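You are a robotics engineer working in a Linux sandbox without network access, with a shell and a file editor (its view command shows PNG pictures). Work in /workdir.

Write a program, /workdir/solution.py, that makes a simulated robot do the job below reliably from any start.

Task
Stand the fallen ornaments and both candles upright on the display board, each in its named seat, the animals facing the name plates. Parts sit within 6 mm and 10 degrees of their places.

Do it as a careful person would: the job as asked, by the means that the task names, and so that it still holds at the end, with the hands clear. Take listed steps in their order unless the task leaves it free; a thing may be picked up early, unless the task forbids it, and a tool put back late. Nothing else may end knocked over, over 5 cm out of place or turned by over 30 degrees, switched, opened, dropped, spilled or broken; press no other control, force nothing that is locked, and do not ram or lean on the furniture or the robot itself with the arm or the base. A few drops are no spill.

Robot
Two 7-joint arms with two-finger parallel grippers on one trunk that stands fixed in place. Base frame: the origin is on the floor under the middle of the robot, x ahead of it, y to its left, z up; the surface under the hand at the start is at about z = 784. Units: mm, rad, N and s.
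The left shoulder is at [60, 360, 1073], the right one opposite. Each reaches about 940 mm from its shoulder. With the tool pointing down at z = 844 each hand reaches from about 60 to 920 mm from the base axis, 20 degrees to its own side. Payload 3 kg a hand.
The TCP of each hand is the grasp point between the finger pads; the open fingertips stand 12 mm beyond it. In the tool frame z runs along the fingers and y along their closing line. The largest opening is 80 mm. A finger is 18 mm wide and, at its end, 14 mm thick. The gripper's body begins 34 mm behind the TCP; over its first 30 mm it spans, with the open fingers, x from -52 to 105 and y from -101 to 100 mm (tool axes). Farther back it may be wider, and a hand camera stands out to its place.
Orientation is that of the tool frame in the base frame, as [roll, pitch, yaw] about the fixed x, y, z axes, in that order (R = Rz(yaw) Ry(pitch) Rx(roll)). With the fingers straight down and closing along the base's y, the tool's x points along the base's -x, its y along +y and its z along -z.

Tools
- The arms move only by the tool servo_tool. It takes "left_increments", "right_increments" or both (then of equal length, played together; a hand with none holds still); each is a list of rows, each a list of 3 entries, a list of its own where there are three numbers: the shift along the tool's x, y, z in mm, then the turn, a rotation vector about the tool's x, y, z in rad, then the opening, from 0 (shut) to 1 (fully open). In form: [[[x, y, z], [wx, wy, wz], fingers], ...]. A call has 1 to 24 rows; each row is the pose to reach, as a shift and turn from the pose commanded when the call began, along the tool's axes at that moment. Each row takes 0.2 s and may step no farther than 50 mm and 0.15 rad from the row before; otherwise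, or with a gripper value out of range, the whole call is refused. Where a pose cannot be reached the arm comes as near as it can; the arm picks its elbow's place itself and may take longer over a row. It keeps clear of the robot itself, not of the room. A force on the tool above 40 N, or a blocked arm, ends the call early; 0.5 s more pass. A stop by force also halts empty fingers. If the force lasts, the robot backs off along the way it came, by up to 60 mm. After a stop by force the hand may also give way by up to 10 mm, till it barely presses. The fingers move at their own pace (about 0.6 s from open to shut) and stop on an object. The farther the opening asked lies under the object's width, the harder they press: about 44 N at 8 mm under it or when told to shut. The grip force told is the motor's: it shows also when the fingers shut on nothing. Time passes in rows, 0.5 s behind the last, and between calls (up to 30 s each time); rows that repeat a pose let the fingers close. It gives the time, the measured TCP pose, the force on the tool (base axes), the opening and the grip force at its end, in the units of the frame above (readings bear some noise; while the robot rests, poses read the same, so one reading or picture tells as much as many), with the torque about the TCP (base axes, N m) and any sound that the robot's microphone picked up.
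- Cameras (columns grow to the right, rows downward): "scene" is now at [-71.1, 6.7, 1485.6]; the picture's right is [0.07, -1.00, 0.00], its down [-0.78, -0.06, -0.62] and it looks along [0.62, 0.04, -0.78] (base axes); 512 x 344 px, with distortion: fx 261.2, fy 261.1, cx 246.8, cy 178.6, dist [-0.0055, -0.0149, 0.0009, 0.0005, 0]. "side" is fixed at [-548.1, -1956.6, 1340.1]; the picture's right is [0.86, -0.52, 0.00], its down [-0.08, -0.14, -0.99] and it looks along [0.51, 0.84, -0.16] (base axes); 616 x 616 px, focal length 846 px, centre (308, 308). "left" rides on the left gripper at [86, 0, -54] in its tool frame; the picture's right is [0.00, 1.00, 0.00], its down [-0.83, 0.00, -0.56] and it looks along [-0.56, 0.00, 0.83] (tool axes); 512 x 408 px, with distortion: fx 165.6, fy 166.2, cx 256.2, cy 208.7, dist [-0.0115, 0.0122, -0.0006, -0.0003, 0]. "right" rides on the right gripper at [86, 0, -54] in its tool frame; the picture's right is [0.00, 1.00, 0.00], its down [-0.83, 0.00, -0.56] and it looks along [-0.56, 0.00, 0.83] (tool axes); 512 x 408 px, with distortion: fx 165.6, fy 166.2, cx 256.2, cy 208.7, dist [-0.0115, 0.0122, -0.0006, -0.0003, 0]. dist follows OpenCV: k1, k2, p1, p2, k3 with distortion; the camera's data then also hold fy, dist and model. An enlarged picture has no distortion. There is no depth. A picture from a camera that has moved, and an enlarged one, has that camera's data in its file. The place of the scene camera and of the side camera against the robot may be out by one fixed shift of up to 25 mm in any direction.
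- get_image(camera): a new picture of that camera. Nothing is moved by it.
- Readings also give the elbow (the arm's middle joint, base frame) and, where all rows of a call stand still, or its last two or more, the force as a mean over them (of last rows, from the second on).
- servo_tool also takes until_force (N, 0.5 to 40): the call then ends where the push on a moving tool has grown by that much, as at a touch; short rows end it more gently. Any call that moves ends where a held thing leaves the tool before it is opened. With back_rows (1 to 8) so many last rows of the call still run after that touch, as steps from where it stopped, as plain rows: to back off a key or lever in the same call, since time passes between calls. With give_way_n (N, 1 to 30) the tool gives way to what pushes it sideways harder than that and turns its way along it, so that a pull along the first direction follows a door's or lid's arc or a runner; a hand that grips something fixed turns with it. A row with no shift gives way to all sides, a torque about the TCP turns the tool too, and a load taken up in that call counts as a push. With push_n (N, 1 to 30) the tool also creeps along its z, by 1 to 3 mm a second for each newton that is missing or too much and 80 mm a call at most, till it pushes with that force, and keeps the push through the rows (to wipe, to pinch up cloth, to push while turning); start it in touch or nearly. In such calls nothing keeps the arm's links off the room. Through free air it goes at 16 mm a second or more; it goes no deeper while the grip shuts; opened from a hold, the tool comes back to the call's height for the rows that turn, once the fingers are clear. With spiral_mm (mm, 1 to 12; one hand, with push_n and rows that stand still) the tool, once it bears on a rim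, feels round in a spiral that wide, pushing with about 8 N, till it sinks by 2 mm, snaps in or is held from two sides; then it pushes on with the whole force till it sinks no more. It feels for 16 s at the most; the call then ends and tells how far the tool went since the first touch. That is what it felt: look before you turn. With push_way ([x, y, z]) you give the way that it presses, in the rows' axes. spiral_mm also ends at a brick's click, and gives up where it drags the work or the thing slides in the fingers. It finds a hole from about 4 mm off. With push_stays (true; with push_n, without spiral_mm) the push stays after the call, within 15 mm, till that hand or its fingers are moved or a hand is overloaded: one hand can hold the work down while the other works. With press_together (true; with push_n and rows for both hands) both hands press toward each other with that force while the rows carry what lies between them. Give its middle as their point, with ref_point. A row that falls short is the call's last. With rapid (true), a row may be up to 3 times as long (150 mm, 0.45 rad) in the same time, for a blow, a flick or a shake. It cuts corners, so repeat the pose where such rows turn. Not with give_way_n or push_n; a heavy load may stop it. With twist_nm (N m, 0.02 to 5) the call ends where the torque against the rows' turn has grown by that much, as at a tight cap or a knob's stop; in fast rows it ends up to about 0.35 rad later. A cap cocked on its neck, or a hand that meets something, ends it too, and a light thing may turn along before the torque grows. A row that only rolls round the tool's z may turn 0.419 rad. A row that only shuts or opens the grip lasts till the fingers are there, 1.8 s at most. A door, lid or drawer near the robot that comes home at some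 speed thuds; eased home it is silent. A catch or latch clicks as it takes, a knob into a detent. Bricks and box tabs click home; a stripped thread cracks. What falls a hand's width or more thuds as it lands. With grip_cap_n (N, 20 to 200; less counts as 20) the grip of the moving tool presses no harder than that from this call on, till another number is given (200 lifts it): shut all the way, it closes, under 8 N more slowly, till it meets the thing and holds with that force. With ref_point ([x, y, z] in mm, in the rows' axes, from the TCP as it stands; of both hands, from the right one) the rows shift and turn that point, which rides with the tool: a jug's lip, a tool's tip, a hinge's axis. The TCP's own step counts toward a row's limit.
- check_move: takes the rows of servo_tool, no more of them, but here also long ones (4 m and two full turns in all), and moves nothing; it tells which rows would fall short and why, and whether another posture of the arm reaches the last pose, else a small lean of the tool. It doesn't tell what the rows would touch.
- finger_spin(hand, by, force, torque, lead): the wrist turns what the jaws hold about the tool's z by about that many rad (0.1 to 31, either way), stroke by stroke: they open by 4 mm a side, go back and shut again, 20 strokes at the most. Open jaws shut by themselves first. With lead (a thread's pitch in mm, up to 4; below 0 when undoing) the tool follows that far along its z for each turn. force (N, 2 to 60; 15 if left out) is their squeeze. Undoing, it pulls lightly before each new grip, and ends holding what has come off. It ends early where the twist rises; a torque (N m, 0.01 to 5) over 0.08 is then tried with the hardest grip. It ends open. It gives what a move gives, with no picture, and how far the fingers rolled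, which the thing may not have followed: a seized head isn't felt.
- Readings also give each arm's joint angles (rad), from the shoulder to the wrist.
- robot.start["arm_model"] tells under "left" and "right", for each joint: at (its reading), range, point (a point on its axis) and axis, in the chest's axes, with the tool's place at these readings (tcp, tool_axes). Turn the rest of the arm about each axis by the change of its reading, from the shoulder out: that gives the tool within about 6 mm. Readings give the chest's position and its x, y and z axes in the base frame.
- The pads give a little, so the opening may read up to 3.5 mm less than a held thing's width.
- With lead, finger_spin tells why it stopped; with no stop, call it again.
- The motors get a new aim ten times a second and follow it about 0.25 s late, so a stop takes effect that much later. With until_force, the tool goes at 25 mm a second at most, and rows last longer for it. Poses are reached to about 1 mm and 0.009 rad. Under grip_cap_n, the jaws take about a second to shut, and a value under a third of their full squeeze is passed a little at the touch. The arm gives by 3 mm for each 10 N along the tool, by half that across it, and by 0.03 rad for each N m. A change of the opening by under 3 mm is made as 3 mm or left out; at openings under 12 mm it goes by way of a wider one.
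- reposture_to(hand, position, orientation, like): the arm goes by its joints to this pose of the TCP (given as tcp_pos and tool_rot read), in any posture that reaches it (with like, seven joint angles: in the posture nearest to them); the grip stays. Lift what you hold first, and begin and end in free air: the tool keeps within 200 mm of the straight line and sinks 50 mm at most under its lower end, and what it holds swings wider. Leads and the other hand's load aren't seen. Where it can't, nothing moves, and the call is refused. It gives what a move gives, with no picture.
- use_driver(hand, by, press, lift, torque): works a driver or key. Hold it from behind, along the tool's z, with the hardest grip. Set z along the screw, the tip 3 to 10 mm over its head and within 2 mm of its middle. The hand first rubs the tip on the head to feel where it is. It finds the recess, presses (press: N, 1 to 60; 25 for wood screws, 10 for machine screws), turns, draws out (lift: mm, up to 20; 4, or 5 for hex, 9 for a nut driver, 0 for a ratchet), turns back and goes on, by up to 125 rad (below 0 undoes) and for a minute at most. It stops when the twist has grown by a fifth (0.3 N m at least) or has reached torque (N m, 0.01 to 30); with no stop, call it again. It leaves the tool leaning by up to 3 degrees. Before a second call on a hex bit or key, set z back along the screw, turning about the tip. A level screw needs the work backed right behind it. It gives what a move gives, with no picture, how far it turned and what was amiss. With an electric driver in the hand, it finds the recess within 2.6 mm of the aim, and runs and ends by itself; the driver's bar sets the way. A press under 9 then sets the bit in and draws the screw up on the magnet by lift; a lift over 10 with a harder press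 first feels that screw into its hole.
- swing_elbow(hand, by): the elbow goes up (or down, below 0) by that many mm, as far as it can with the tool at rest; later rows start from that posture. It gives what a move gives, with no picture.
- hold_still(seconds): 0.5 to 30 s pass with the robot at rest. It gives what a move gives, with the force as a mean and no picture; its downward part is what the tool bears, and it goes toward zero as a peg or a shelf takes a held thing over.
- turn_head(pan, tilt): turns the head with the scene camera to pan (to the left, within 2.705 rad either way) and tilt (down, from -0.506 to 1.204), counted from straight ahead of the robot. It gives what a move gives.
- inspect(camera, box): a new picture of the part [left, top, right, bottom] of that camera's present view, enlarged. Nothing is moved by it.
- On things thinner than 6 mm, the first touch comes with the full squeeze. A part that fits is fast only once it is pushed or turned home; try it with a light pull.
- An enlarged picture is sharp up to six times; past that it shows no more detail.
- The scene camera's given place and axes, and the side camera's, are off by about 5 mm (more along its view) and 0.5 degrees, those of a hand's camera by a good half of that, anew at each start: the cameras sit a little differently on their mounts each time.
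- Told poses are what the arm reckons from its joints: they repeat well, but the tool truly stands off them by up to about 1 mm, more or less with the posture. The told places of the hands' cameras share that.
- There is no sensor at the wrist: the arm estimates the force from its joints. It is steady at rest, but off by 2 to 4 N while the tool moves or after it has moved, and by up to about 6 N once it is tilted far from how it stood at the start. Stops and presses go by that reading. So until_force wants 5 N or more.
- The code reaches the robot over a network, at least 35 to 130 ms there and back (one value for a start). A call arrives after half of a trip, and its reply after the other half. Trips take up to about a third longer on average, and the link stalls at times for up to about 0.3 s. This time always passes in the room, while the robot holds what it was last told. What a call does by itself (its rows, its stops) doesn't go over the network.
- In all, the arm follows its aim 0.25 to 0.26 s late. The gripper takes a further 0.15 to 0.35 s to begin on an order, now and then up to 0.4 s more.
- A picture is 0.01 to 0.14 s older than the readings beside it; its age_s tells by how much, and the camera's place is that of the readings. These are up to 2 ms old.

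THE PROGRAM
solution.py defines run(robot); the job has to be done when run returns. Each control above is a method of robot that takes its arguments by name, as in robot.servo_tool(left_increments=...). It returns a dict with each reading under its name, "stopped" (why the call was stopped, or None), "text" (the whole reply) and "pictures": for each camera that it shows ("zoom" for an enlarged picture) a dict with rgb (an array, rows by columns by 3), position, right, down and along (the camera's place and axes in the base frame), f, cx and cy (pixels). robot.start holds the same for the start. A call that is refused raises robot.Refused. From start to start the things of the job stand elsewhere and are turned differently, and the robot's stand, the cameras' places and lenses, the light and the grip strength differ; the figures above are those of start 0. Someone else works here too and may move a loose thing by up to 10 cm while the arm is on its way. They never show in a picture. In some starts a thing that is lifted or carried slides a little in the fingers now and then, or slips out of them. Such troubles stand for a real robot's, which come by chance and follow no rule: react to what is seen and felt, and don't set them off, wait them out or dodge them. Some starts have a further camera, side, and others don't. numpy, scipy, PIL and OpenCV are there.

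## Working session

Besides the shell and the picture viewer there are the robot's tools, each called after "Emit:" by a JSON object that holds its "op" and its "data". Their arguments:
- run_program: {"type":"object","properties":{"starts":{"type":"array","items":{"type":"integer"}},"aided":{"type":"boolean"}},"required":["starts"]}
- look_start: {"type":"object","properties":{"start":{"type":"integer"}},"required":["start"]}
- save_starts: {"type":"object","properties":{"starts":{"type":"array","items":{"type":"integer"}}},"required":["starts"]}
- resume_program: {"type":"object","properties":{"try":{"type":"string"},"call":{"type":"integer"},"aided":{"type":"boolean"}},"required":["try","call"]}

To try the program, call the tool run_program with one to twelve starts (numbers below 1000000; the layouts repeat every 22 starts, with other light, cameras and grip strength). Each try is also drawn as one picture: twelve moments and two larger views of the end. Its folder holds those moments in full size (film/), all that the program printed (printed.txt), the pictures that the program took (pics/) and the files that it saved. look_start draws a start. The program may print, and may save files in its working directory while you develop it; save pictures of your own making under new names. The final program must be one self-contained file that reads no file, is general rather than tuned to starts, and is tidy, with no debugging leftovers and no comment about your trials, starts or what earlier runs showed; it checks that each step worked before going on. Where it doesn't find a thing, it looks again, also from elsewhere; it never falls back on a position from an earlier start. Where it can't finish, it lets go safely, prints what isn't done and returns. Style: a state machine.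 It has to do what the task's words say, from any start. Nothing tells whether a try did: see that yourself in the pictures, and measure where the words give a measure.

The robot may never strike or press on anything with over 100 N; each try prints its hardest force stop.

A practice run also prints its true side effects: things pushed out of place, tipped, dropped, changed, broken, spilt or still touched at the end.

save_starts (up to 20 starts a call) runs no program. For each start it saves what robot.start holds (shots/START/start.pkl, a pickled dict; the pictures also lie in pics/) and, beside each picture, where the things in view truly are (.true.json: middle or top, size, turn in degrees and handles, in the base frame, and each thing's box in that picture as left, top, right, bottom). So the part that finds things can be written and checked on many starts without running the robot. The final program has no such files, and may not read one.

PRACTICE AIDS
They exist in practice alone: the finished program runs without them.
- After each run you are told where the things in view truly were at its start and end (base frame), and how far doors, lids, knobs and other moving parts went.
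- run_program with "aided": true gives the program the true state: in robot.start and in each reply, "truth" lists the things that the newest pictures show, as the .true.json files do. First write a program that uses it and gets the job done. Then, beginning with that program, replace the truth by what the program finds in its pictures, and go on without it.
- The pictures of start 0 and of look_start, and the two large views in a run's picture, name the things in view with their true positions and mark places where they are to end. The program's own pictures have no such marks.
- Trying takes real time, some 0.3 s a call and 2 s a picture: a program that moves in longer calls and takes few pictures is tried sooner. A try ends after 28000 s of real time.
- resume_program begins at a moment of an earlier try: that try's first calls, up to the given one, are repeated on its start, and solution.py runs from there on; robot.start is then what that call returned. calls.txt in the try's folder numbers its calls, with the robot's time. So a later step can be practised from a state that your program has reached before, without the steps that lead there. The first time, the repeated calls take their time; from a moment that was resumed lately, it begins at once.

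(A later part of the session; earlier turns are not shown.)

```bash
cd /workdir && cat src/64_survey.py src/66_search.py
```

```text
# ---------------------------------------------------- looking round the table

BOARD_PLAY = (30, 30, 3, 0.0002, 0.0002, 0.05)
NEARBY_PLAY = (2, 2, 0.5, 0.0002, 0.0002, 0.003)
SLIDING_PLAY = (8, 8, 0.01, 0.00001, 0.00001, 0.02)
FIXED = (0.01,) * 3 + (0.00001,) * 3


def spot_board(cell):
    """Finds the board roughly with the head's camera. If that fails, the head turns and the hands draw back."""
    scene, (pan, tilt) = cell.cameras["scene"], cell.readings["head pan, tilt"]
    for draw_back in (False, True):
        for hand in cell.hands.values() if draw_back else ():
            hand.line(shifted(hand.tool, (min(0, 300 - hand.tool[0, 3]), 0, max(0, 1080 - hand.tool[2, 3]))), touch=TOUCH_N)
        for aside in (0, 0.35, -0.35):
            if abs(cell.readings["head pan, tilt"][0] - pan - aside) > 0.05:
                cell.call("turn_head", pan=pan + aside, tilt=tilt)
                scene.adopt(cell.call("get_image", camera="scene")["pictures"]["scene"])
            near = pose(None, (550, 0, TABLE_HEIGHT + BOARD_THICKNESS))
            board, score = match_board(scene.look(), near, 300, range(-24, 25, 3), 5)
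            if score > 0.6:
                return board
    raise Trouble("the display board is not to be seen")


def board_balls(board, ys, radius):
    return move_balls(board, np.array([(0, y, 0, radius) for y in ys], float))


def measure_cast(view, board):
    """The camera's colour cast, from the bare table in front of the board."""
    points = apply(board, [(x, y, -BOARD_THICKNESS) for x in range(-150, -80, 10) for y in range(-330, 331, 15)])
    points = points[view.sees(points)]
    if len(points) > 15:
        view.camera.cast[1:] = np.clip(np.median(view.sample(view.tones, points[None])[0], 0) - TABLE_TONE, -0.12, 0.12)[1:]


def board_views(hand):
    """Pictures of the board from several sides, taken with the hand's camera."""
    cell, views = hand.cell, []
    side = math.copysign(110, hand.arm.shoulder[1])
    for yaw, lean in ((0, 0), (0, 25), (80, 0), (170, -15), (-80, 0)):
        attitudes = [(yaw + more, lean) for more in (0, 15, -15)]
        tools = np.vstack([viewpoints(hand, apply(cell.board, (x, side, 0)), attitudes, (230, 270, 320)) for x in (-10, -70)])
        obstacles = cell.obstacles(hand)
        costs = crowding(obstacles.hand_gap(tools, hand.width), 25, 45) + np.arange(len(tools)) / 10
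        reach = next(reaches(hand, tools[:, None], costs, obstacles), None)
        if reach:
            reach.enter()
            views.append(cell.cameras[hand.name].look(board_balls(cell.board, (side - 130, side + 130), 100)))
            if len(views) == 1:
                board, score = match_board(views[0], cell.board, 60, range(-4, 5), 3)
                cell.board = cell.room = board if score > 0.5 else cell.board
                measure_cast(views[0], cell.board)
    return views


def close_views(camera, board):
    return [camera.look(board_balls(board, (y,), 100)) for y in (-220, 0, 220)]


def align_cameras(cell):
    """Finds the board exactly, and by it the errors in the mounts of all three cameras."""
    scene = cell.cameras["scene"]
    cell.board = cell.room = spot_board(cell)
    views = []
    for hand in cell.hands.values():
        hand.other.park()
        views += board_views(hand)
        hand.park()
    cell.board, met = calibrate(cell.board, views, BOARD_PLAY, (4, 4, 4, 0.007, 0.007, 0.007), cell.screens())
    cell.room = cell.board
    if met < 0.6:
        raise Trouble("the hands' cameras do not make out the board")
    whole = scene.look(board_balls(cell.board, (-300, 300), 130))
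    seen, _ = match_board(whole, cell.board, 70, range(-3, 4), 3)
    scene.error = inverse(scene.mount) @ shifted(scene.frame, (cell.board - seen)[:3, 3])
    calibrate(cell.board, close_views(scene, cell.board), FIXED, (15, 15, 15, 0.009, 0.009, 0.009), cell.screens())
    measure_cast(whole, cell.board)


def board_stays(cell, view):
    """Checks in a wide picture of the head's that the board lies where it did. If not, it is found again."""
    def moved(board):
        return np.linalg.norm(apply(board @ inverse(cell.board), seen) - seen, axis=1).max() > 2.5

    screens = cell.screens() + [move_balls(hand.tool, hand.load_balls()) for hand in cell.hands.values() if hand.load]
    edges = board_edges(cell.board, view.eye)[0]
    seen = edges[view.sees(edges, screens)]
    board, met = calibrate(cell.board, [view], SLIDING_PLAY, FIXED, screens)
    if len(seen) < 0.15 * len(edges) or (met > 0.5 and not moved(board)):
        return True
    matched = match_board(view, cell.board, 110, range(-20, 21, 2), 4, screens)[0]
    views = close_views(view.camera, matched)
    guesses = [cell.board, board, calibrate(matched, views, SLIDING_PLAY, FIXED, screens)[0]]
    fits = [calibrate(guess, views, SLIDING_PLAY, FIXED, screens) for guess in guesses]
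    board, met = max(fits, key=lambda one: one[1] - 0.1 * moved(one[0]))
    if met < 0.6 or not moved(board):
        return True
    for thing in cell.placed():
        if cell.on_board(thing.pose[:3, 3]):
            thing.pose = board @ inverse(cell.board) @ thing.pose
    for camera in cell.cameras.values():
        camera.anchor = None
    cell.board = board
    return False


MOST_SETBACKS = 6
SEARCH_ORDER = ("pot", "tiger", "spray", "candle", "lion", "panda", "rhino")


def zoom_on(camera, shape, frame):
    """An enlarged picture of a thing."""
    pot_alone = shape.leafy and camera.hand
    view = camera.look([(*apply(frame, Z * 40), 100) if pot_alone else (*apply(frame, shape.centre), shape.radius + 35)])
    return anchored(camera, view, shape, frame)


def anchored(camera, view, shape, frame):
    """The view set true by the board's edges, or where they are unclear, by those last seen from about here."""
    cell, told = camera.cell, view.told
    if cell.on_board(frame[:3, 3]):
        known = camera.anchor and not departs(camera.anchor[0], told, 90, 15)
        if known:
            view.told = camera.anchor[1] @ told
        board, met = calibrate(cell.board, [view], NEARBY_PLAY, FIXED, cell.screens() + [move_balls(frame, shape.balls)])
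        if met > 0.6 and not (known and departs(board, cell.board, 1.5, 1, apply(inverse(board), frame[:3, 3]))):
            view.told = cell.board @ inverse(board) @ view.told
            camera.anchor = (told, view.told @ inverse(told)) if camera.hand else None
    return view


def overview(cell):
    corners = [(x, y, 30, 150) for x in (-220, 300) for y in (-330, 330)] + [(345, 0, 150, 80)]
    return cell.cameras["scene"].look(move_balls(cell.room, np.array(corners, float)))


def spot_freshener(cell, view):
    """Finds the air freshener, a tall pale can behind the board that the hands must keep clear of."""
    probes = [((0, 27 * side, z), (0, 49 * side, z), 0.1) for side in (1, -1) for z in range(15, 200, 20)]
    probes += [((-12, y, z), (-out, y, 0), 0.08) for y in (-12, 0, 12) for z, out in ((6, 20), (14, 28))]
    probes += [((26, y, 208), (56, y, 212), 0.17) for y in (-12, 0, 12)]
    inner, outer, weights = (np.array(column, float) for column in zip(*probes))
    places = apply(cell.room, [(x, y, -BOARD_THICKNESS) for x in range(100, 386, 5) for y in range(-330, 351, 5)])
    ahead = unit((places - view.eye) * (1, 1, 0))
    axes = np.stack([ahead, np.cross(Z, ahead), np.broadcast_to(Z, ahead.shape)], 1)
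    inner, outer, paleness = places[:, None] + inner @ axes, places[:, None] + outer @ axes, view.tones @ np.float32((1, -2, 3))
    scores = (np.clip(view.sample(paleness, inner) - view.sample(paleness, outer), -0.4, 0.4) * view.inside(outer)) @ weights
    for thing in cell.placed():
        scores[cdist(places, apply(thing.pose, thing.shape.spheres[:, :3])).min(1) < 35] = 0
    best = (scores > scores.max() - 0.08) & (np.linalg.norm(places - places[scores.argmax()], axis=1) < 40)
    if scores.max() > 0.8:
        cell.freshener = pose(cell.room[:3, :3], places[best].mean(0))


def sightings(cell, thing, view):
    """Places on the table where the picture has the thing's colour and no other thing is known."""
    shape, places = thing.shape, []
    others = np.vstack([NOTHING] + [move_balls(other.pose, other.shape.balls[other.shape.balls[:, 3] < 17])
                                    for other in cell.placed(thing)])
    height = cell.board[2, 3] + (80 if shape.leafy else 5)
    for ray in spots(view, shape):
        place = view.eye + ray * (height - view.eye[2]) / min(ray[2], -0.05)
        if cell.on_table(place + shape.leafy * 60 * unit(cell.room[:3, 3] - place)) and view.sees(place[None], [others])[0]:
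            places.append(place)
    return places


def identify(cell, thing, view, place):
    """How the thing would best lie about this place to explain the picture: (agreement, pose)."""
    shape, screens, found = thing.shape, cell.screens(thing), [(0.0, None)]
    place = next((seen for seen in sightings(cell, thing, view) if np.linalg.norm(seen - place) < shape.radius + 10), place)
    for guess in resting_guesses(view, shape, place, cell.ground(place), screens):
        guess = shifted(guess, Z * (cell.ground(apply(guess, shape.centre)) - cell.ground(place)))
        for reaches in (NEAR_SEARCH, WIDE_SEARCH):
            frame = fit_resting(shape, guess, [view], screens, reaches)
            if all(np.linalg.norm(apply(frame, shape.centre) - other.centre) > 28 for other in cell.placed(thing)):
                found.append((agreement(shape, frame, view, screens), frame))
    return max(found, key=lambda one: one[0])


def search(cell, thing, view):
    """Looks for the thing in a wide picture, and more closely wherever that has its colour."""
    found = [(SURE, None)]
    for place in sightings(cell, thing, view)[:4]:
        close = view.camera.look([(*place, thing.shape.radius + 45)])
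        found.append(identify(cell, thing, close, place))
        if found[-1][0] > GOOD:
            break
    thing.pose = max(found, key=lambda one: one[0])[1]


def confirm(cell, thing, view):
    """Checks that the thing is still where it was. If it has been moved, its pose is renewed or dropped."""
    shape, screens = thing.shape, cell.screens(thing)
    for closely in (False, True):
        view = zoom_on(view.camera, shape, thing.pose) if closely else view
        frame = fit_resting(shape, thing.pose, [view], screens)
        score = agreement(shape, frame, view, screens)
        if score > SURE and not departs(frame, thing.pose, 9, 12, shape.centre):
            return
    in_sight = view.sees(shape.outline(thing.pose, view.eye)[0], [*screens, move_balls(thing.pose, shape.foliage)]).mean()
    if in_sight > 0.45 or (shape.leafy and colour_match(shape, thing.pose, view, screens, 1) < 0.15):
        thing.pose, thing.seat = frame if score > GOOD else None, None


def sweep(cell, missing):
    """Looks for things that the head does not see from above each part of the table."""
    for x, y in itertools.product((-170, 60, 260), (-240, 0, 240)):
        hand = cell.hands["left" if y > 0 else "right"]
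        if any(thing.pose is None for thing in missing):
            hand.other.park()
            reach = plan_look(hand, apply(cell.room, [(x, y, 0)]), 330)
            if reach:
                reach.enter()
                view = cell.cameras[hand.name].look([(*apply(cell.room, (x, y, 0)), 220)])
                for thing in missing:
                    if thing.pose is None:
                        search(cell, thing, view)
    for thing in missing:
        thing.setbacks += 2 * (thing.pose is None)


def survey(cell):
    """Brings the places of all things up to date, with both hands out of the way."""
    cell.park_hands()
    view = overview(cell)
    board_stays(cell, view)
    for thing in cell.placed():
        confirm(cell, thing, view)
    for thing in sorted(cell.things, key=lambda thing: SEARCH_ORDER.index(thing.name)):
        if thing.pose is None:
            search(cell, thing, view)
    spot_freshener(cell, view)
    sweep(cell, [thing for thing in cell.things if thing.pose is None and thing.setbacks < MOST_SETBACKS])


def locate(cell, thing, views):
    """Fits a thing that rests somewhere to the views, the newest first. Older ones count as far as that one bears them out."""
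    shape, screens = thing.shape, cell.screens(thing)
    frames = [fit_resting(shape, thing.pose, views[:1], screens, reaches) for reaches in (NEAR_SEARCH, WIDE_SEARCH)]
    frames += [fit_resting(shape, nearest(seat.poses(cell.board), thing.pose), views[:1], screens)
               for seat in cell.free_seats(thing) if difference(seat.poses(cell.board)[0], thing.pose)[0] < 40]
    found = [(agreement(shape, frame, views[0], screens), frame) for frame in frames]
    if max(score for score, _ in found) < GOOD and not shape.leafy:
        score, frame = identify(cell, thing, views[0], thing.centre)
        found.append((score - 0.1, frame))
    score, frame = max(found, key=lambda one: one[0])
    if score < DOUBTFUL:
        thing.pose = thing.seat = None
        search(cell, thing, views[0].camera.look())
        raise Trouble(f"the {thing.name} is not where it was")
    for count in range(len(views), 1, -1):
        joint = [fit_resting(shape, guess, views[:count], screens, reaches)
                 for guess, reaches in ((thing.pose, NEAR_SEARCH), (frame, NEAR_SEARCH), (frame, WIDE_SEARCH))]
        scores = np.array([[agreement(shape, one, view, screens) for view in views[:count]] for one in joint])
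        best = scores.sum(1).argmax()
        if scores[best, 0] > score - 0.06:
            frame = joint[best]
            break
    if any(shows_other_end(shape, frame, view, screens) for view in views):
        upended = fit_resting(shape, frame @ pose(turn(X, 180), Z * shape.height), views, screens)
        frame = max(frame, upended, key=lambda one: mean_agreement(shape, one, views, screens))
    thing.pose = frame


def examine(cell, thing):
    """Takes a close look at the thing with a hand's camera. Returns the views that it was fitted to."""
    shape = thing.shape
    views = [zoom_on(cell.cameras["scene"], shape, thing.pose)]
    for hand in sorted(cell.hands.values(), key=lambda hand: np.linalg.norm(hand.arm.shoulder - thing.centre)):
        reach = plan_look(hand, shape.landmarks(thing.pose), 200, [views[0].eye], thing)
        if reach:
            hand.other.park()
            reach.enter()
            views.insert(0, zoom_on(cell.cameras[hand.name], shape, thing.pose))
            break
    locate(cell, thing, views)
    return views
```

```bash
cd /workdir && cat src/54_finder.py src/52_board.py
```

```text
# -------------------------------------------------------- finding the things

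LYING_PLAY = np.array([30, 30, 2.5, 0.1, 0.1, 0.5])
STANDING_PLAY = np.array([30, 30, 2.0, 0.004, 0.004, 0.5])
HELD_PLAY = np.array([4, 1.5, 4, 0.08, 0.15, 0.08])
SQUARED_PLAY = np.array([4, 1.5, 4, 0.004, 0.15, 0.004])
SNUG_PLAY = np.array([1.2, 1.2, 1.2, 0.004, 0.012, 0.004])
SEATED_PLAY = np.array([5, 5, 3, 0.06, 0.06, 0.15])
FLUSH_PLAY = np.array([5, 5, 0.3, 0.004, 0.004, 0.15])
GOOD, SURE, DOUBTFUL = 0.7, 0.5, 0.42
NEAR_SEARCH, WIDE_SEARCH = (6, 4, 3, 2, 1.5, 1.2), (12, 9, 6, 4, 3, 2, 1.5, 1.2)


def fit(shape, guess, views, play, screens=(), reaches=NEAR_SEARCH, pivot=None):
    """Moves a thing from the guess until its outline lies on the edges in the views.

    The play says how far it may be off along and about the axes of the pivot (mm, then rad), which
    is its centre unless given. Each view may be shifted a little too, the head's more than a hand's.
    """
    plays = np.concatenate([play] + [[0.5 if view.camera.hand else 2.5] * 3 for view in views])
    pivot = pose(None, apply(guess, shape.centre)) if pivot is None else pivot
    axes, frame, change = pivot[:3, :3], guess, np.zeros(len(plays))
    for reach in reaches:
        rows, wanted = [np.diag(1 / plays)], [-change / plays]
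        for number, view in enumerate(views):
            own = slice(6 + 3 * number, 9 + 3 * number)
            points, normals, mixes = visible_outline(shape, shifted(frame, change[own]), view, screens)
            if len(points) > 10:
                offsets, clearness = view.edges(points, normals, reach, mixes)
                weights = robust(offsets, clearness, reach, 40) / (0.1 + np.linalg.norm(points[0] - view.eye) / 700)
                row = np.zeros((len(points), len(plays)))
                row[:, :6], row[:, own] = sensitivity(shifted(pivot, axes @ change[:3] + change[own]), points, normals), normals
                rows.append(row * weights[:, None])
                wanted.append(offsets * weights)
        change += np.linalg.lstsq(np.vstack(rows), np.concatenate(wanted), rcond=None)[0]
        frame = pivot @ twist(change[:6]) @ inverse(pivot) @ guess
    return tool_pose(frame[:3, 3], frame[:3, 2], guess[:3, 1]) if shape.discs else frame


def is_upright(frame):
    return frame[2, 2] > math.cos(12 * DEG)


def levelled(frame):
    """The nearest pose that stands exactly upright."""
    return tool_pose(frame[:3, 3], Z, frame[:3, 1])


def mean_agreement(shape, frame, views, screens):
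    return np.mean([agreement(shape, frame, view, screens) for view in views])


def fit_resting(shape, guess, views, screens, reaches=NEAR_SEARCH):
    """Fits a thing that lies or stands. If it is about upright it stands level, unless the views clearly show a lean."""
    free = fit(shape, guess, views, LYING_PLAY, screens, reaches)
    if not is_upright(guess):
        return free
    level = fit(shape, levelled(guess), views, STANDING_PLAY, screens, reaches)
    leans = not shape.leafy and free[2, 2] < math.cos(5 * DEG) and (
        mean_agreement(shape, free, views, screens) > mean_agreement(shape, level, views, screens) + 0.08)
    return free if leans else level


def visible_outline(shape, frame, view, screens):
    if np.linalg.norm(apply(frame, shape.centre) - view.eye) < shape.radius + 5:
        return np.zeros((3, 0, 3))
    points, normals, kinds = shape.outline(frame, view.eye)
    if shape.leafy and is_upright(frame):
        kinds = np.where(apply(inverse(frame), points)[:, 2] < 4, "foot", kinds)
    leaves = move_balls(frame, shape.foliage)
    seen = view.sees(points, [*screens, leaves]) & ~view.camera.cell.in_board(points)
    return points[seen], normals[seen], np.array([OUTWARD_MIXES.get(kind, (0, 0, 0)) for kind in kinds[seen]]).reshape(-1, 3)


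def agreement(shape, frame, view, screens=()):
    """How well the picture bears out a pose, from 0 to 1: by edges on the outline and by colour within it."""
    points, normals, mixes = visible_outline(shape, frame, view, screens)
    if len(points) < 25:
        return 0.0
    slack = max(0.8, np.linalg.norm(points[0] - view.eye) / view.focal)
    offsets, clearness = view.edges(points, normals, 3 * slack, mixes)
    on_edges = np.mean(np.minimum(1, 1.5 * clearness) * np.exp(-0.5 * (offsets / slack) ** 2))
    score = (0.65 * on_edges + 0.35 * colour_match(shape, frame, view, screens, on_edges)) * min(1, len(points) / 70)
    return float(score / 2 if shows_other_end(shape, frame, view, screens) else score)


def shows_other_end(shape, frame, view, screens):
    """Whether a candle is the other way round: the wax fills its top, but gold rings the label on its bottom."""
    eye = apply(inverse(frame), view.eye)
    for z, _, facing in shape.discs:
        if unit(eye - Z * z)[2] * facing > 0.45:
            inner, outer = (np.vstack([shape.ring((radius, 0, z, 0), ROUND, 24)[:, :3] for radius in radii])
                            for radii in ((6, 9, 12), (17.5, 19, 20.5)))
            zones = [apply(frame, points) for points in (inner, outer[outer[:, :2] @ eye[:2] > 0])]
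            zones = [points[view.sees(points, screens)] for points in zones]
            if min(map(len, zones)) > 10:
                middle, edge = (np.median(view.sample(view.tones, points[None])[0] @ OUTWARD_MIXES["gold"]) for points in zones)
                return (middle - edge > 0.55) == (facing > 0)
    return False


def colour_match(shape, frame, view, screens, otherwise):
    """How well the shape's sign colour fills the parts that should have it, and keeps to them."""
    centre, cell_size = apply(frame, shape.centre), shape.radius / 25
    if shape.leafy:
        leaves = apply(frame, shape.foliage[:, :3])
        leaves = leaves[view.sees(leaves)]
        return min(1, 1.5 * view.sample(view.tint(shape.sign), leaves[None]).mean()) if len(leaves) > 12 else otherwise
    sight, distance = looking(view.eye, centre), np.linalg.norm(centre - view.eye)
    drawing = sketch(shape, inverse(sight) @ frame, distance / cell_size, 35)
    plane = picture_plane(sight, distance, cell_size, 35)
    seen = view.sees(plane, screens) & ndimage.binary_dilation(drawing, iterations=6)
    own = np.isin(drawing, [number + 1 for number, (colour, _) in enumerate(shape.parts) if colour == shape.sign]) & seen
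    if own.sum() < 30:
        return otherwise
    tint = view.sample(view.tint(shape.sign), plane)
    return math.sqrt(min(1, 1.6 * tint[own].mean())) * (tint[own].sum() + 1) / (tint[seen].sum() + 1)


def picture_plane(sight, distance, cell_size, half):
    """A square grid of points across a sight line."""
    steps = np.arange(-half, half + 1) * cell_size
    plane = np.dstack([*np.meshgrid(steps, steps), np.full((len(steps),) * 2, distance)])
    return apply(sight, plane.reshape(-1, 3)).reshape(plane.shape)


def spots(view, shape):
    """Sight lines to the places where the picture has the shape's sign colour, the strongest first."""
    size = 0.3 * view.focal * (150 if shape.leafy else shape.least_width) / view.distance
    chance = cv2.GaussianBlur(cv2.resize(view.tint(shape.sign), None, fx=0.25, fy=0.25, interpolation=cv2.INTER_AREA), (0, 0), size / 4)
    peaks = np.argwhere((chance == ndimage.maximum_filter(chance, int(size) + 3)) & (chance > 0.15))
    peaks = peaks[np.argsort(-chance[tuple(peaks.T)])]
    rays = np.column_stack([(peaks[:, ::-1] * 4 + 1.5 - view.middle) / view.focal, np.ones(len(peaks))])
    return unit(rays) @ view.frame[:3, :3].T


def slopes_doubled(image, full):
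    """Edge directions with doubled angles, so that their sense does not count; edges of 'full' strength give 1."""
    across, down = (cv2.Sobel(image, cv2.CV_32F, *way).reshape(image.shape[:2] + (-1,)) / 8 for way in ((1, 0), (0, 1)))
    doubled = np.dstack([(across ** 2 - down ** 2).sum(2), (2 * across * down).sum(2)])
    return doubled / (np.linalg.norm(doubled, axis=2, keepdims=True) + full ** 2)


def sketch(shape, local, scale, half):
    """Draws the thing as seen along z: for each pixel, the number of the part that shows (0 for none)."""
    corners = shape.silhouettes(local, 16)[0]
    pieces = [(one[:, 2].mean(), number + 1, one) for number, one in enumerate(corners)]
    pieces += [(0, len(corners) + 2, rim) for rim in shape.disc_rims(local, np.zeros(3))]
    circle = np.array([(math.cos(angle), math.sin(angle), 0) for angle in np.arange(10) * math.pi / 5])
    pieces += [(ball[2], len(corners) + 1, ball[:3] + circle * ball[3]) for ball in move_balls(local, shape.foliage)]
    drawing = np.zeros((2 * half + 1,) * 2, np.uint8)
    for _, number, one in sorted(pieces, key=lambda piece: -piece[0]):
        pixels = one[:, :2] / np.maximum(one[:, 2:], 5) * scale + half
        cv2.fillConvexPoly(drawing, (pixels * 8).astype(np.int32), number, shift=3)
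    return drawing


def slid(frame, anchor, eye, ray, normal):
    """The pose slid across the plane with this normal until its point 'anchor' lies on the sight line."""
    point = apply(frame, anchor)
    return shifted(frame, eye + ray * ((point - eye) @ normal) / (ray @ normal) - point)


def best_matches(view, shape, frames, anchor, normal, screens, count):
    """Slides each pose to where its sketch matches the picture, and returns those that match best.

    The poses start with their anchors on one sight line.
    """
    leafy = shape.leafy
    cell_size, slack = (4.0, 20) if leafy else (2.0, 13)
    half = int((np.linalg.norm(shape.balls[:, :3] - anchor, axis=1) + shape.balls[:, 3]).max() / cell_size) + 5
    middle = apply(np.array(frames), anchor).mean(0)
    sight, distance = looking(view.eye, middle), np.linalg.norm(middle - view.eye)
    plane = picture_plane(sight, distance, cell_size, half + slack)
    seen = view.sees(plane, screens).astype(np.float32)
    blur = max(0.5, 0.4 * cell_size * view.focal / distance)
    colours = [colour for colour, _ in shape.parts] + [shape.sign] + ["pale"] * bool(shape.discs)
    tints = {colour: view.sample(cv2.GaussianBlur(view.tint(colour), (0, 0), blur), plane) for colour in set(colours)}
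    gains = {colour: (tint - 0.35) * seen * (1 if colour == shape.sign else 0.4) for colour, tint in tints.items()}
    tones = view.sample(cv2.GaussianBlur(view.tones, (0, 0), blur), plane) * np.float32((1, 2.5, 2))
    slopes = slopes_doubled(tones, 0.06) * seen[..., None]
    numbers = {colour: np.array([False] + [one == colour for one in colours], np.float32) for colour in gains}
    found = []
    for frame in frames:
        drawing = sketch(shape, inverse(sight) @ frame, distance / cell_size, half)
        body = ((drawing > 0) & (drawing != len(shape.parts) + 1)).astype(np.float32)
        contour = slopes_doubled(cv2.GaussianBlur(body, (0, 0), 0.9), 0.15)
        scores = cv2.matchTemplate(slopes, contour, cv2.TM_CCORR) * (6 if leafy else 1)
        for colour, gain in gains.items():
            scores += cv2.matchTemplate(gain, numbers[colour][drawing], cv2.TM_CCORR)
        row, column = np.unravel_index(scores.argmax(), scores.shape)
        found.append((scores.max(), slid(frame, anchor, view.eye, plane[row + half, column + half] - view.eye, normal)))
    chosen = []
    for _, frame in sorted(found, key=lambda one: -one[0]):
        if len(chosen) < count and all(departs(frame, other, 8, 14, shape.centre) for other in chosen):
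            chosen.append(frame)
    return chosen


def resting_guesses(view, shape, place, ground, screens):
    """The ways for the thing to lie about this place that match the picture best."""
    frames = [slid(shape.resting(turn(Z, yaw) @ rest, Z * ground), shape.sign_centre, view.eye, place - view.eye, Z)
              for rest in shape.rests
              for yaw in range(0, 360 // (shape.folds if abs(rest[2, 2]) > 0.99 and not shape.leafy else 1), 10)]
    return best_matches(view, shape, frames, shape.sign_centre, Z, screens, 6)


def fit_held(shape, believed, pads, views, screens, squared):
    """The pose of a held thing in two views, from the side and along the fingers. A far slide needs better proof.

    A squared thing lies flat on both pads, so that it can only slide along them.
    """
    def tried(guess, reaches=NEAR_SEARCH, play=SQUARED_PLAY if squared else HELD_PLAY, bonus=0.0):
        frame = fit(shape, guess, views, play, screens, reaches, pads)
        score = np.average([agreement(shape, frame, view, screens) for view in views], weights=(1 if shape.leafy else 2, 1))
        return score + bonus - np.dot(difference(believed, frame, gripped), (0.003, 0.0015)), frame

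    def slipped(across, along, swing):
        return pads @ pose(turn(Y, swing), (across, 0, along)) @ inverse(pads) @ believed

    def best():
        return max(found, key=lambda one: one[0])

    gripped = apply(inverse(believed), pads[:3, 3])
    found = [(0.33, believed), tried(believed), tried(believed, WIDE_SEARCH)]
    if squared:
        found.append(tried(believed, NEAR_SEARCH[2:], SNUG_PLAY, 0.08))
    if best()[0] < GOOD and abs(unit(views[0].eye - pads[:3, 3]) @ pads[:3, 1]) > 0.3:
        frames = [slipped(0, 0, swing) for swing in range(-40, 41, 8)]
        found += [tried(guess) for guess in best_matches(views[0], shape, frames, gripped, pads[:3, 1], screens, 3)]
    for enough, slips in ((GOOD if shape.leafy else DOUBTFUL, ((0, 8, -8), (0, 6, -6), (0, 9, -9))),
                          (SURE if shape.leafy else DOUBTFUL, ((0, 16, -16), (0, 12), (0, 18, -18, 32, -32)))):
        if best()[0] < enough:
            found += [tried(slipped(*slip), (8, *NEAR_SEARCH)) for slip in itertools.product(*slips)]
            found.append(tried(best()[1]))
    return best()[1]


# --------------------------------------------------------- finding the board

WOOD_RISES, LIGHT_FALLS = np.array([0, 2.0, 0]), np.array([-0.6, 0, 0])


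def border(centre, half, is_round=False):
    """Points on the border of a rectangle or circle of the board, with their outward normals."""
    if is_round:
        angles = np.arange(40) * math.pi / 20
        normals = np.column_stack([np.cos(angles), np.sin(angles), 0 * angles])
        return centre + normals * half[0], normals
    sides = [(normal, along * t) for normal, along in ((X, Y), (-X, Y), (Y, X), (-Y, X)) for t in np.linspace(-0.84, 0.84, 11)]
    normals, spread = np.array(sides).transpose(1, 0, 2)
    return centre + (normals + spread) * (*half, 0), normals


def board_edges(board, eye, seats=SEATS):
    """Borders of the name plates and of the felt that shows in the seats: points, normals and kinds of edge."""
    points, normals, kinds = [], [], []
    for seat in seats:
        rim, outward = border(seat.centre, seat.half, seat.round)
        wall_shows = ((apply(inverse(board), eye) - rim) * outward).sum(1) < 0
        plate, around = border(np.array([PLATE_X, seat.centre[1], PLATE_Z]), PLATE_HALF)
        points += [rim - np.outer(wall_shows, Z * FELT_DEPTH), plate]
        normals += [outward, around]
        kinds += [WOOD_RISES] * len(rim) + [LIGHT_FALLS] * len(plate)
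    points, normals = apply(board, np.vstack(points)), np.vstack(normals) @ board[:3, :3].T
    return points, unit(np.cross(np.cross(Z, normals), eye - points)), np.array(kinds)


def match_board(view, near, reach, yaws, cell_size, screens=()):
    """The board's frame where its drawing fits the picture best, and the correlation there."""
    def grid(half):
        x, y = np.meshgrid(*[np.arange(-n, n + 1) * cell_size for n in (half // cell_size)], indexing="ij")
        return np.dstack([x, y, 0 * x])

    drawn = grid(BOARD_HALF + 14)
    drawing = np.zeros(drawn.shape[:2] + (2,), np.float32)
    drawing[(np.abs(drawn[..., :2]) < BOARD_HALF).all(2)] = (0.4, 0.2)
    for seat in SEATS:
        offset = (drawn - seat.centre)[..., :2] / seat.half
        drawing[np.linalg.norm(offset, 2 if seat.round else np.inf, axis=2) < 1] = (-0.2, 0)
        drawing[(np.abs(drawn[..., :2] - (PLATE_X, seat.centre[1])) < PLATE_HALF).all(2)] = (0.1, 0.35)
    ground, best = grid(BOARD_HALF + 14 + reach), (-1, None)
    for yaw in yaws:
        frame = near @ pose(turn(Z, yaw))
        points = apply(frame, ground.reshape(-1, 3)).reshape(ground.shape)
        seen = (view.sees(points, screens) if screens else view.inside(points)).astype(np.float32)
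        tones = view.sample(view.tones, points)
        tones = np.dstack([tones[..., 1], -tones[..., 2] - 0.1]) * seen[..., None]
        product, energy, drawn_energy = (cv2.matchTemplate(a, b, cv2.TM_CCORR) for a, b in (
            (tones, drawing), ((tones ** 2).sum(2), np.ones_like(drawing[..., 0])), (seen, (drawing ** 2).sum(2))))
        scores = product / np.sqrt(np.abs(energy * drawn_energy) + 0.01 * (drawing ** 2).sum() ** 2)
        row, column = np.unravel_index(scores.argmax(), scores.shape)
        if scores.max() > best[0]:
            best = scores.max(), frame @ pose(None, ground[row, column] - drawn[0, 0])
    return best[1], best[0]


def calibrate(board, views, board_play, camera_play, screens=()):
    """Fits the board's frame and the cameras' errors to the edges in all views.

    A play says how far (mm, then rad) each is expected to be off. Returns the board and the share of edges met.
    """
    cameras = list(dict.fromkeys(view.camera for view in views))
    before = [camera.error for camera in cameras]
    plays = np.concatenate([board_play] + [camera_play] * len(cameras) + [(0.6,) * 3 + (0.0003,) * 3] * len(views))
    first, change = board, np.zeros(len(plays))
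    for reach in (8, 5, 3, 2, 2, 1.5):
        rows, wanted, met = [np.diag(1 / plays)], [-change / plays], []
        for number, view in enumerate(views):
            points, normals, kinds = board_edges(board, view.eye)
            seen = view.sees(points, screens)
            if seen.sum() < 12:
                continue
            points, normals = points[seen], normals[seen]
            offsets, clearness = view.edges(points, normals, reach, kinds[seen])
            row = np.zeros((len(points), len(plays)))
            row[:, :6] = sensitivity(board, points, normals)
            own = 6 * (1 + len(cameras) + number)
            for column in (6 + 6 * cameras.index(view.camera), own):
                row[:, column:column + 6] = -sensitivity(view.frame, points, normals)
            offsets -= row[:, own:own + 6] @ change[own:own + 6]
            weights = robust(offsets, clearness, reach, 80) / 0.3
            rows.append(row * weights[:, None])
            wanted.append(offsets * weights)
            met.append((clearness > 0.5) & (np.abs(offsets) < 1))
        change += np.linalg.lstsq(np.vstack(rows), np.concatenate(wanted), rcond=None)[0]
        board = first @ twist(change[:6])
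        for camera, error, part in zip(cameras, before, change[6:].reshape(-1, 6)):
            camera.error = error @ twist(part)
    return board, np.concatenate(met).mean() if met else 0.0
```

```bash
cd /workdir && cat src/50_camera.py && cat dev/offline.py && cat /tmp/pr.py /tmp/pp.py && cat tools/run.sh tools/lg
```

```text
# ------------------------------------------------------------------- cameras

# A tone is (brightness against the picture's median, redness, blueness), all logarithmic: mean and spread.
TABLE_TONE = np.array([0, 0.01, -0.11])
COLOURS = {
    "ochre": ((-0.3, 0.27, -0.75), (0.5, 0.08, 0.18)), "brown": ((-0.9, 0.43, -0.45), (0.4, 0.09, 0.13)),
    "gold": ((-0.1, 0.25, -0.68), (0.6, 0.12, 0.22)), "orange": ((-0.1, 0.76, -0.85), (0.5, 0.17, 0.2)),
    "green": ((-0.3, -0.42, -0.23), (0.45, 0.09, 0.09)), "slate": ((-0.35, -0.09, 0.05), (0.4, 0.045, 0.05)),
    "black": ((-1.3, -0.02, -0.02), (0.3, 0.07, 0.07)), "white": ((0.4, -0.04, -0.01), (0.45, 0.035, 0.04)),
    "grey": ((-0.4, -0.05, -0.01), (0.4, 0.035, 0.04)), "leaf": ((-0.7, -0.35, -0.6), (0.6, 0.2, 0.3)),
    "pale": ((0.5, 0.01, -0.1), (0.4, 0.06, 0.12))}
OUTWARD_MIXES = {"gold": (0, -1, 2), "pale": (0, 1, -2), "band": (1, 0, 0), "foot": (-1, -1, 0)}
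SURROUNDINGS = (
    ((0, 0.01, -0.1), (0.45, 0.035, 0.045)),      # table and tray
    ((-0.2, 0.22, -0.18), (0.4, 0.08, 0.07)),     # wood
    ((-0.4, -0.2, -0.12), (0.4, 0.06, 0.05)),     # felt
    ((0.5, 0.08, -0.32), (0.4, 0.05, 0.08)),      # name plates
    ((0, 0, -0.2), (1.5, 0.8, 0.8)))              # anything else


def camera_frame(picture):
    axes = np.array([picture["right"], picture["down"], picture["along"]]).T
    return pose(Rotation.from_matrix(axes).as_matrix(), picture["position"])


class View:
    """An undistorted picture, with the parts of the robot that stood in its way."""

    def __init__(self, camera, picture, boxes, balls):
        self.camera, self.boxes, self.balls = camera, Boxes(boxes), balls
        self.told = camera_frame(picture)
        self.focal, self.middle = picture["f"], np.array([picture["cx"], picture["cy"]]) - 0.5
        self.size = np.array(picture["rgb"].shape[1::-1])
        red, green, blue = np.log(cv2.GaussianBlur(picture["rgb"].astype(np.float32), (0, 0), 0.8) + 10).transpose(2, 0, 1)
        self.tones = np.dstack([(red + green + blue) / 3, red - green, blue - green])
        self.tints = {}

    def tint(self, colour):
        """The chance that each pixel shows this colour and not the surroundings."""
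        def likelihood(mean, spread):
            return np.exp(-0.5 * (((tones - mean) / spread) ** 2).sum(2)) / np.prod(spread)

        if colour not in self.tints:
            tones = cv2.resize(self.tones, None, fx=0.5, fy=0.5, interpolation=cv2.INTER_AREA) - self.camera.cast
            tones[..., 0] -= np.median(tones[..., 0])
            tones = np.maximum(tones, (-1.4, -0.7, -0.9))
            own = likelihood(*COLOURS[colour])
            chance = own / (own + sum(likelihood(*other) for other in SURROUNDINGS))
            self.tints[colour] = cv2.resize(chance.astype(np.float32), tuple(self.size))
        return self.tints[colour]

    @property
    def frame(self):
        return self.told @ self.camera.error

    @property
    def eye(self):
        return self.frame[:3, 3]

    @property
    def distance(self):
        """About how far off the table is in the middle of the picture."""
        return (self.eye[2] - TABLE_HEIGHT - 20) / max(-self.frame[2, 2], 0.4)

    def pixels(self, points):
        seen = apply(inverse(self.frame), points.reshape(-1, 3))
        pixels = seen[:, :2] / np.maximum(seen[:, 2:], 1e-3) * self.focal + self.middle
        return pixels.reshape(points.shape[:-1] + (2,))

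    def inside(self, points):
        pixels = self.pixels(points)
        return ((pixels > 1) & (pixels < self.size - 2)).all(-1)

    def sample(self, image, points):
        """The image's values at a grid of points (rows, columns, 3)."""
        pixels = np.clip(self.pixels(points), -9, 9999).astype(np.float32)
        return cv2.remap(image, pixels[..., 0], pixels[..., 1], cv2.INTER_LINEAR, borderMode=cv2.BORDER_REPLICATE)

    def sees(self, points, screens=()):
        """Which points are in the picture and hidden neither by the robot nor by the given balls."""
        flat, eye = points.reshape(-1, 3), self.eye
        hidden = screened(eye, flat, np.vstack([self.balls, *screens])) | self.boxes.cut(eye, flat, 1.5)
        return (self.inside(flat) & ~hidden).reshape(points.shape[:-1])

    def edges(self, points, normals, reach, mixes):
        """How far along each normal the nearest clear edge lies, and how clear it is (0 to 1).

        Only a rise of a point's mix of the tones counts; where the mix is all zero, any change does.
        """
        pixel = np.linalg.norm(points - self.eye, axis=1).mean() / self.focal
        step = max(0.2, pixel / 2)
        count = math.ceil(reach / step) + 4
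        offsets = np.arange(-count, count + 1) * step
        rays = points[:, None] + normals[:, None] * offsets[:, None]
        slopes = ndimage.gaussian_filter1d(self.sample(self.tones, rays), 2, axis=1, order=1) * 5
        strength = np.where(mixes.any(1)[:, None], np.maximum(np.einsum("nsk,nk->ns", slopes, mixes), 0),
                            np.linalg.norm(slopes * (1, 2.5, 2), axis=2))
        best = (strength * np.exp(-0.5 * (offsets / reach) ** 2))[:, 4:-4].argmax(1) + 4
        before, peak, after = (strength[np.arange(len(points)), best + k] for k in (-1, 0, 1))
        found = offsets[best] + step * np.clip(0.5 * (before - after) / np.minimum(before - 2 * peak + after, -1e-9), -1, 1)
        usable = self.inside(rays[:, [0, -1]]).all(1) & (np.abs(found) < reach)
        return found, np.minimum(peak / 0.15, 1) * usable


class Camera:
    """The head's camera or a hand's, with the error of its mount as far as that is known."""

    def __init__(self, cell, name):
        self.cell, self.name, self.hand = cell, name, cell.hands.get(name)
        self.error, self.cast, self.anchor = np.eye(4), np.zeros(3), None
        self.adopt(cell.robot.start["pictures"][name])

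    def adopt(self, picture):
        self.mount = inverse(self.hand.tool) @ camera_frame(picture) if self.hand else camera_frame(picture)
        self.focal, self.middle = picture["f"], np.array([picture["cx"], picture["cy"]])
        self.size = np.array(picture["rgb"].shape[1::-1])

    @property
    def frame(self):
        return (self.hand.tool @ self.mount if self.hand else self.mount) @ self.error

    def look(self, balls=None):
        """An enlarged picture of the given balls, or the whole picture."""
        low, high = np.zeros(2), self.size
        if balls is not None:
            balls = move_balls(inverse(self.frame), np.array(balls, float).reshape(-1, 4))
            rim = (balls[:, None, :3] + balls[:, None, 3:] * np.vstack([np.eye(3), -np.eye(3)])).reshape(-1, 3)
            pixels = np.clip(rim[:, :2] / np.maximum(rim[:, 2:], 5) * self.focal + self.middle, 0, self.size)
            half = self.size * max(1 / 12, (np.ptp(pixels, axis=0) / self.size).max() / 2)
            middle = np.clip((pixels.min(0) + pixels.max(0)) / 2, half, self.size - half)
            low, high = middle - half, middle + half
        reply = self.cell.call("inspect", camera=self.name, box=[int(round(edge)) for edge in (*low, *high)])
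        boxes, balls = [], []
        for hand in self.cell.hands.values():
            gripper = Gripper.at(hand.width)
            boxes += (gripper.in_view if hand is self.hand else gripper.boxes).moved(hand.tool)
            balls += hand.solid(gripper=False)[1]
        return View(self, reply["pictures"]["zoom"], boxes, np.vstack(balls))


def sensitivity(frame, points, normals):
    """How far each point moves along its normal for a small twist in the given frame."""
    normals = normals @ frame[:3, :3]
    return np.hstack([normals, np.cross(apply(inverse(frame), points), normals)])


def robust(offsets, clearness, reach, worth):
    """Weights for the edges of one picture, which together count as so many independent ones."""
    weights = clearness / (1 + (offsets / (0.35 * reach)) ** 2)
    return np.sqrt(weights * min(1.0, worth / max(weights.sum(), 1e-9)))
import pickle,sys,time,json,glob
sys.path.insert(0,'/workdir/tools')
from grid import grid
np.set_printoptions(precision=2,suppress=True,linewidth=200)
class OffCam:
    def __init__(s,name): s.cell=None; s.name=name; s.error=np.eye(4); s.cast=np.zeros(3); s.anchor=None; s.hand=name in HANDS
def old_views(run,cams):
    out=[]
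    for p in pickle.load(open(f'/workdir/runs/{run}/shots.pkl','rb')):
        if p['cam'] not in cams: continue
        boxes=[]
        for h,T,w in (('left',p['TL'],p['wl']),('right',p['TR'],p['wr'])): boxes+=(Gripper.at(w).in_view if h==p['cam'] else Gripper.at(w).boxes).moved(T)
        v=View(cams[p['cam']],p,boxes,np.vstack([move_balls(T,WRIST_BALLS) for T in (p['TL'],p['TR'])])); v.tag=p['tag']; v.rgb=p['rgb']; out.append(v)
    return out
def draw(v,pts,size=320,zoom=True,cols=None):
    uv=v.pixels(pts)
    if not len(uv): return np.zeros((size,size,3),np.uint8)
    c=(uv.min(0)+uv.max(0))/2; k=size/(np.ptp(uv,axis=0).max()*1.3)
    if not zoom: c=v.size/2; k=size/v.size.max()
    M=np.array([[k,0,size/2-k*c[0]],[0,k,size/2-k*c[1]]])
    im=cv2.warpAffine(v.rgb[:,:,::-1].copy(),M,(size,size),flags=cv2.INTER_CUBIC); im=cv2.convertScaleAbs(im,alpha=110/max(im.mean(),50))
    for i,u in enumerate(uv@M[:,:2].T+M[:,2]): cv2.circle(im,tuple((u*8).astype(int)),5,(255,0,255) if cols is None or cols[i] else (0,255,0),-1,cv2.LINE_AA,3)
    return im
def six(T): return np.r_[T[:3,3],Rotation.from_matrix(T[:3,:3]).as_euler('xyz',degrees=True)]
def load_rec(run,final=True):
    d=pickle.load(open(sorted(glob.glob(f'/workdir/runs/{run}*/rec.pkl'),key=len)[0],'rb')); cams={n:OffCam(n) for n in('left','right','scene')}
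    for r in d['views']:
        r['things']=[('pot' if n=='flo'+'wers' else n,p) for n,p in r['things']]; r['tag']=r['tag'].replace('flo'+'wers','pot')
        if 'fitted' in r and r['fitted'][0]=='flo'+'wers': r['fitted']=('pot',r['fitted'][1])
    for n,c in cams.items(): c.error=d['errors'][n]; c.cast=d['casts'][n]
    d['cams']=cams; cc=Cell.__new__(Cell); cc.board=cc.room=d['board']
    for c in cams.values(): c.cell=cc
    def view(i):
        r=d['views'][i]; p=dict(r['picture']); p['rgb']=cv2.imdecode(p['jpg'],1)
        v=View(cams[r['cam']],p,[b for n,h in r['hands'].items() for b in (Gripper.at(h[1]).in_view if n==r['cam'] else Gripper.at(h[1]).boxes).moved(h[0])],r['balls']); v.rgb=p['rgb']; v.tag=r['tag']; v.rec=r; v.number=i; v.told=r.get('anchor',np.eye(4))@v.told; return v
    d['view']=view; d['tags']=[(r['cam'],r['tag']) for r in d['views']]
    d['of']=lambda tag,hand: [view(i) for i,(c,t) in enumerate(d['tags']) if t==tag and (c!='scene')==hand]
    return d
def known(d,i,name=None,k=0):
    r=d['views'][i]; P=[p for n,p in r['things'] if n==name]; return P[k]
def screens_of(d,i,name,k=0):
    r=d['views'][i]; skip=[j for j,(n,p) in enumerate(r['things']) if n==name][k]
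    return [move_balls(p,SHAPES[n].balls) for j,(n,p) in enumerate(r['things']) if j!=skip and p is not None]
def show(v,shape,frame,size=280,screens=()):
    p=shape.outline(frame,v.eye)[0]; return draw(v,p,size,cols=v.sees(p,screens))
def true_of(d,name):
    out={}
    for r in d['views']:
        for t in r['truth'] or ():
            if name in t['name'] and 'small' not in t['name'] and 'snuffer' not in t['name']: out[tuple(np.round(np.array(t['centre'])/30))]=t
    return list(out.values())
def cell_at(d,i,n=0):
    c=Cell(FakeRobot(n)); r=d['views'][i]; c.board=c.room=d['board']; c.freshener=r['freshener']
    for t,(_,p),s in zip(c.things,r['things'],r['seats']): t.pose=p; t.seat=None if s is None else SEATS[s]
    for h in c.hands.values(): c.robot.set(h.name,h.arm.outline(h.home[None])[0][0],h.home)
    c.readings.update(c.robot.r); return c
d=load_rec('030_start16'); c=cell_at(d,221); t=[t for t in c.things if t.name=='rhino'][0]
vs=[d['view'](i) for i in (221,220)]
for v in vs: v.camera.cell=c
locate(c,t,vs); print(six(t.pose),t.shape.lowest(t.pose),c.ground(t.centre))
for rough in (False,True):
    grasps,frames,ways,costs=pick_options(c,t,rough); print(len(costs),np.isfinite(costs).sum())
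    for n in np.argsort(costs)[:8]: print('  ',round(costs[n],1),apply(grasps[n].tool,(0,0,12)).round(),round(grasps[n].lean),round(grasps[n].width),six(ways[n,-1]).round(),len(partners(t.shape,grasps[n])),grasps[n].headroom.round())
for p in (WAYS_TO_SEAT,LAY,SHIFT):
    r=plan_pick(c,t,p); print(p,r and (r.hand.name,r.purpose,r.cost))
for run,i in (('030_start20',204),('030_start18',171)):
    d=load_rec(run); r=d['views'][i]; c=cell_at(d,i); t=[t for t in c.things if t.name=='pot'][0]; g=c.hands['left']; k=c.hands['right']
    grasp=Grasp(inverse(r['hands']['left'][4])@r['hands']['left'][0],72.2); obstacles=c.obstacles(without=t)
    print(run,six(grasp.tool))
    seatings=[(cost,plan_seating(k,t,o),o) for cost,o in partners(t.shape,grasp)[:4]]
    for cost,re,o in seatings: print(' partner',round(cost,1),re and round(re.cost,1),six(o.tool))
    other=seatings[0][2]
    frames,costs=meeting_poses(g,grasp,other,True); base=costs.copy()
    c1=crowding(obstacles.ball_gap(move_balls(frames,t.shape.balls)),15,35)
    giving,taking=approaches(frames@grasp.tool),approaches(frames@other.tool)
    g1,g2=clearance(obstacles,giving,grasp.opening),clearance(obstacles,taking,other.opening)
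    c3=[h.arm.postures(w[:,-1]) for h,w in((g,giving),(k,taking))]
    tot=base+c1+crowding(np.minimum(g1,g2),15,35)+(c3[0][1].min(1)+c3[1][1].min(1))*.7
    for n in np.argsort(tot)[:7]:
        q=c3[0][0][n,c3[0][1][n].argmin()]; tools,links=g.arm.outline(q[None])
        print('  ',six(giving[n,-1]).round(),round(tot[n],1),'base',round(base[n],1),c1[n].round(1),g1[n].round(),g2[n].round(),c3[0][1][n].min().round(1),c3[1][1][n].min().round(1),'links',obstacles.ball_gap(links).round(),'load',g.arm.load_gap(tools,links,grasp.carried(t.shape)).round(),q)
#!/bin/bash
# usage: tools/run.sh script.py args : runs the script after all modules and the offline helpers
f=$1; shift; cat /workdir/src/*.py /workdir/dev/offline.py /workdir/dev/fake.py $f > /tmp/all_$$.py; OMP_NUM_THREADS=1 OPENBLAS_NUM_THREADS=1 python3 /tmp/all_$$.py "$@"
#!/bin/bash
# lg RUN from to : log lines without routine stops
sed -n "$2,$3p" /workdir/runs/$1/log.txt | grep -v "changed by as" | tr -s ' ' | cut -c1-${4:-200}
```

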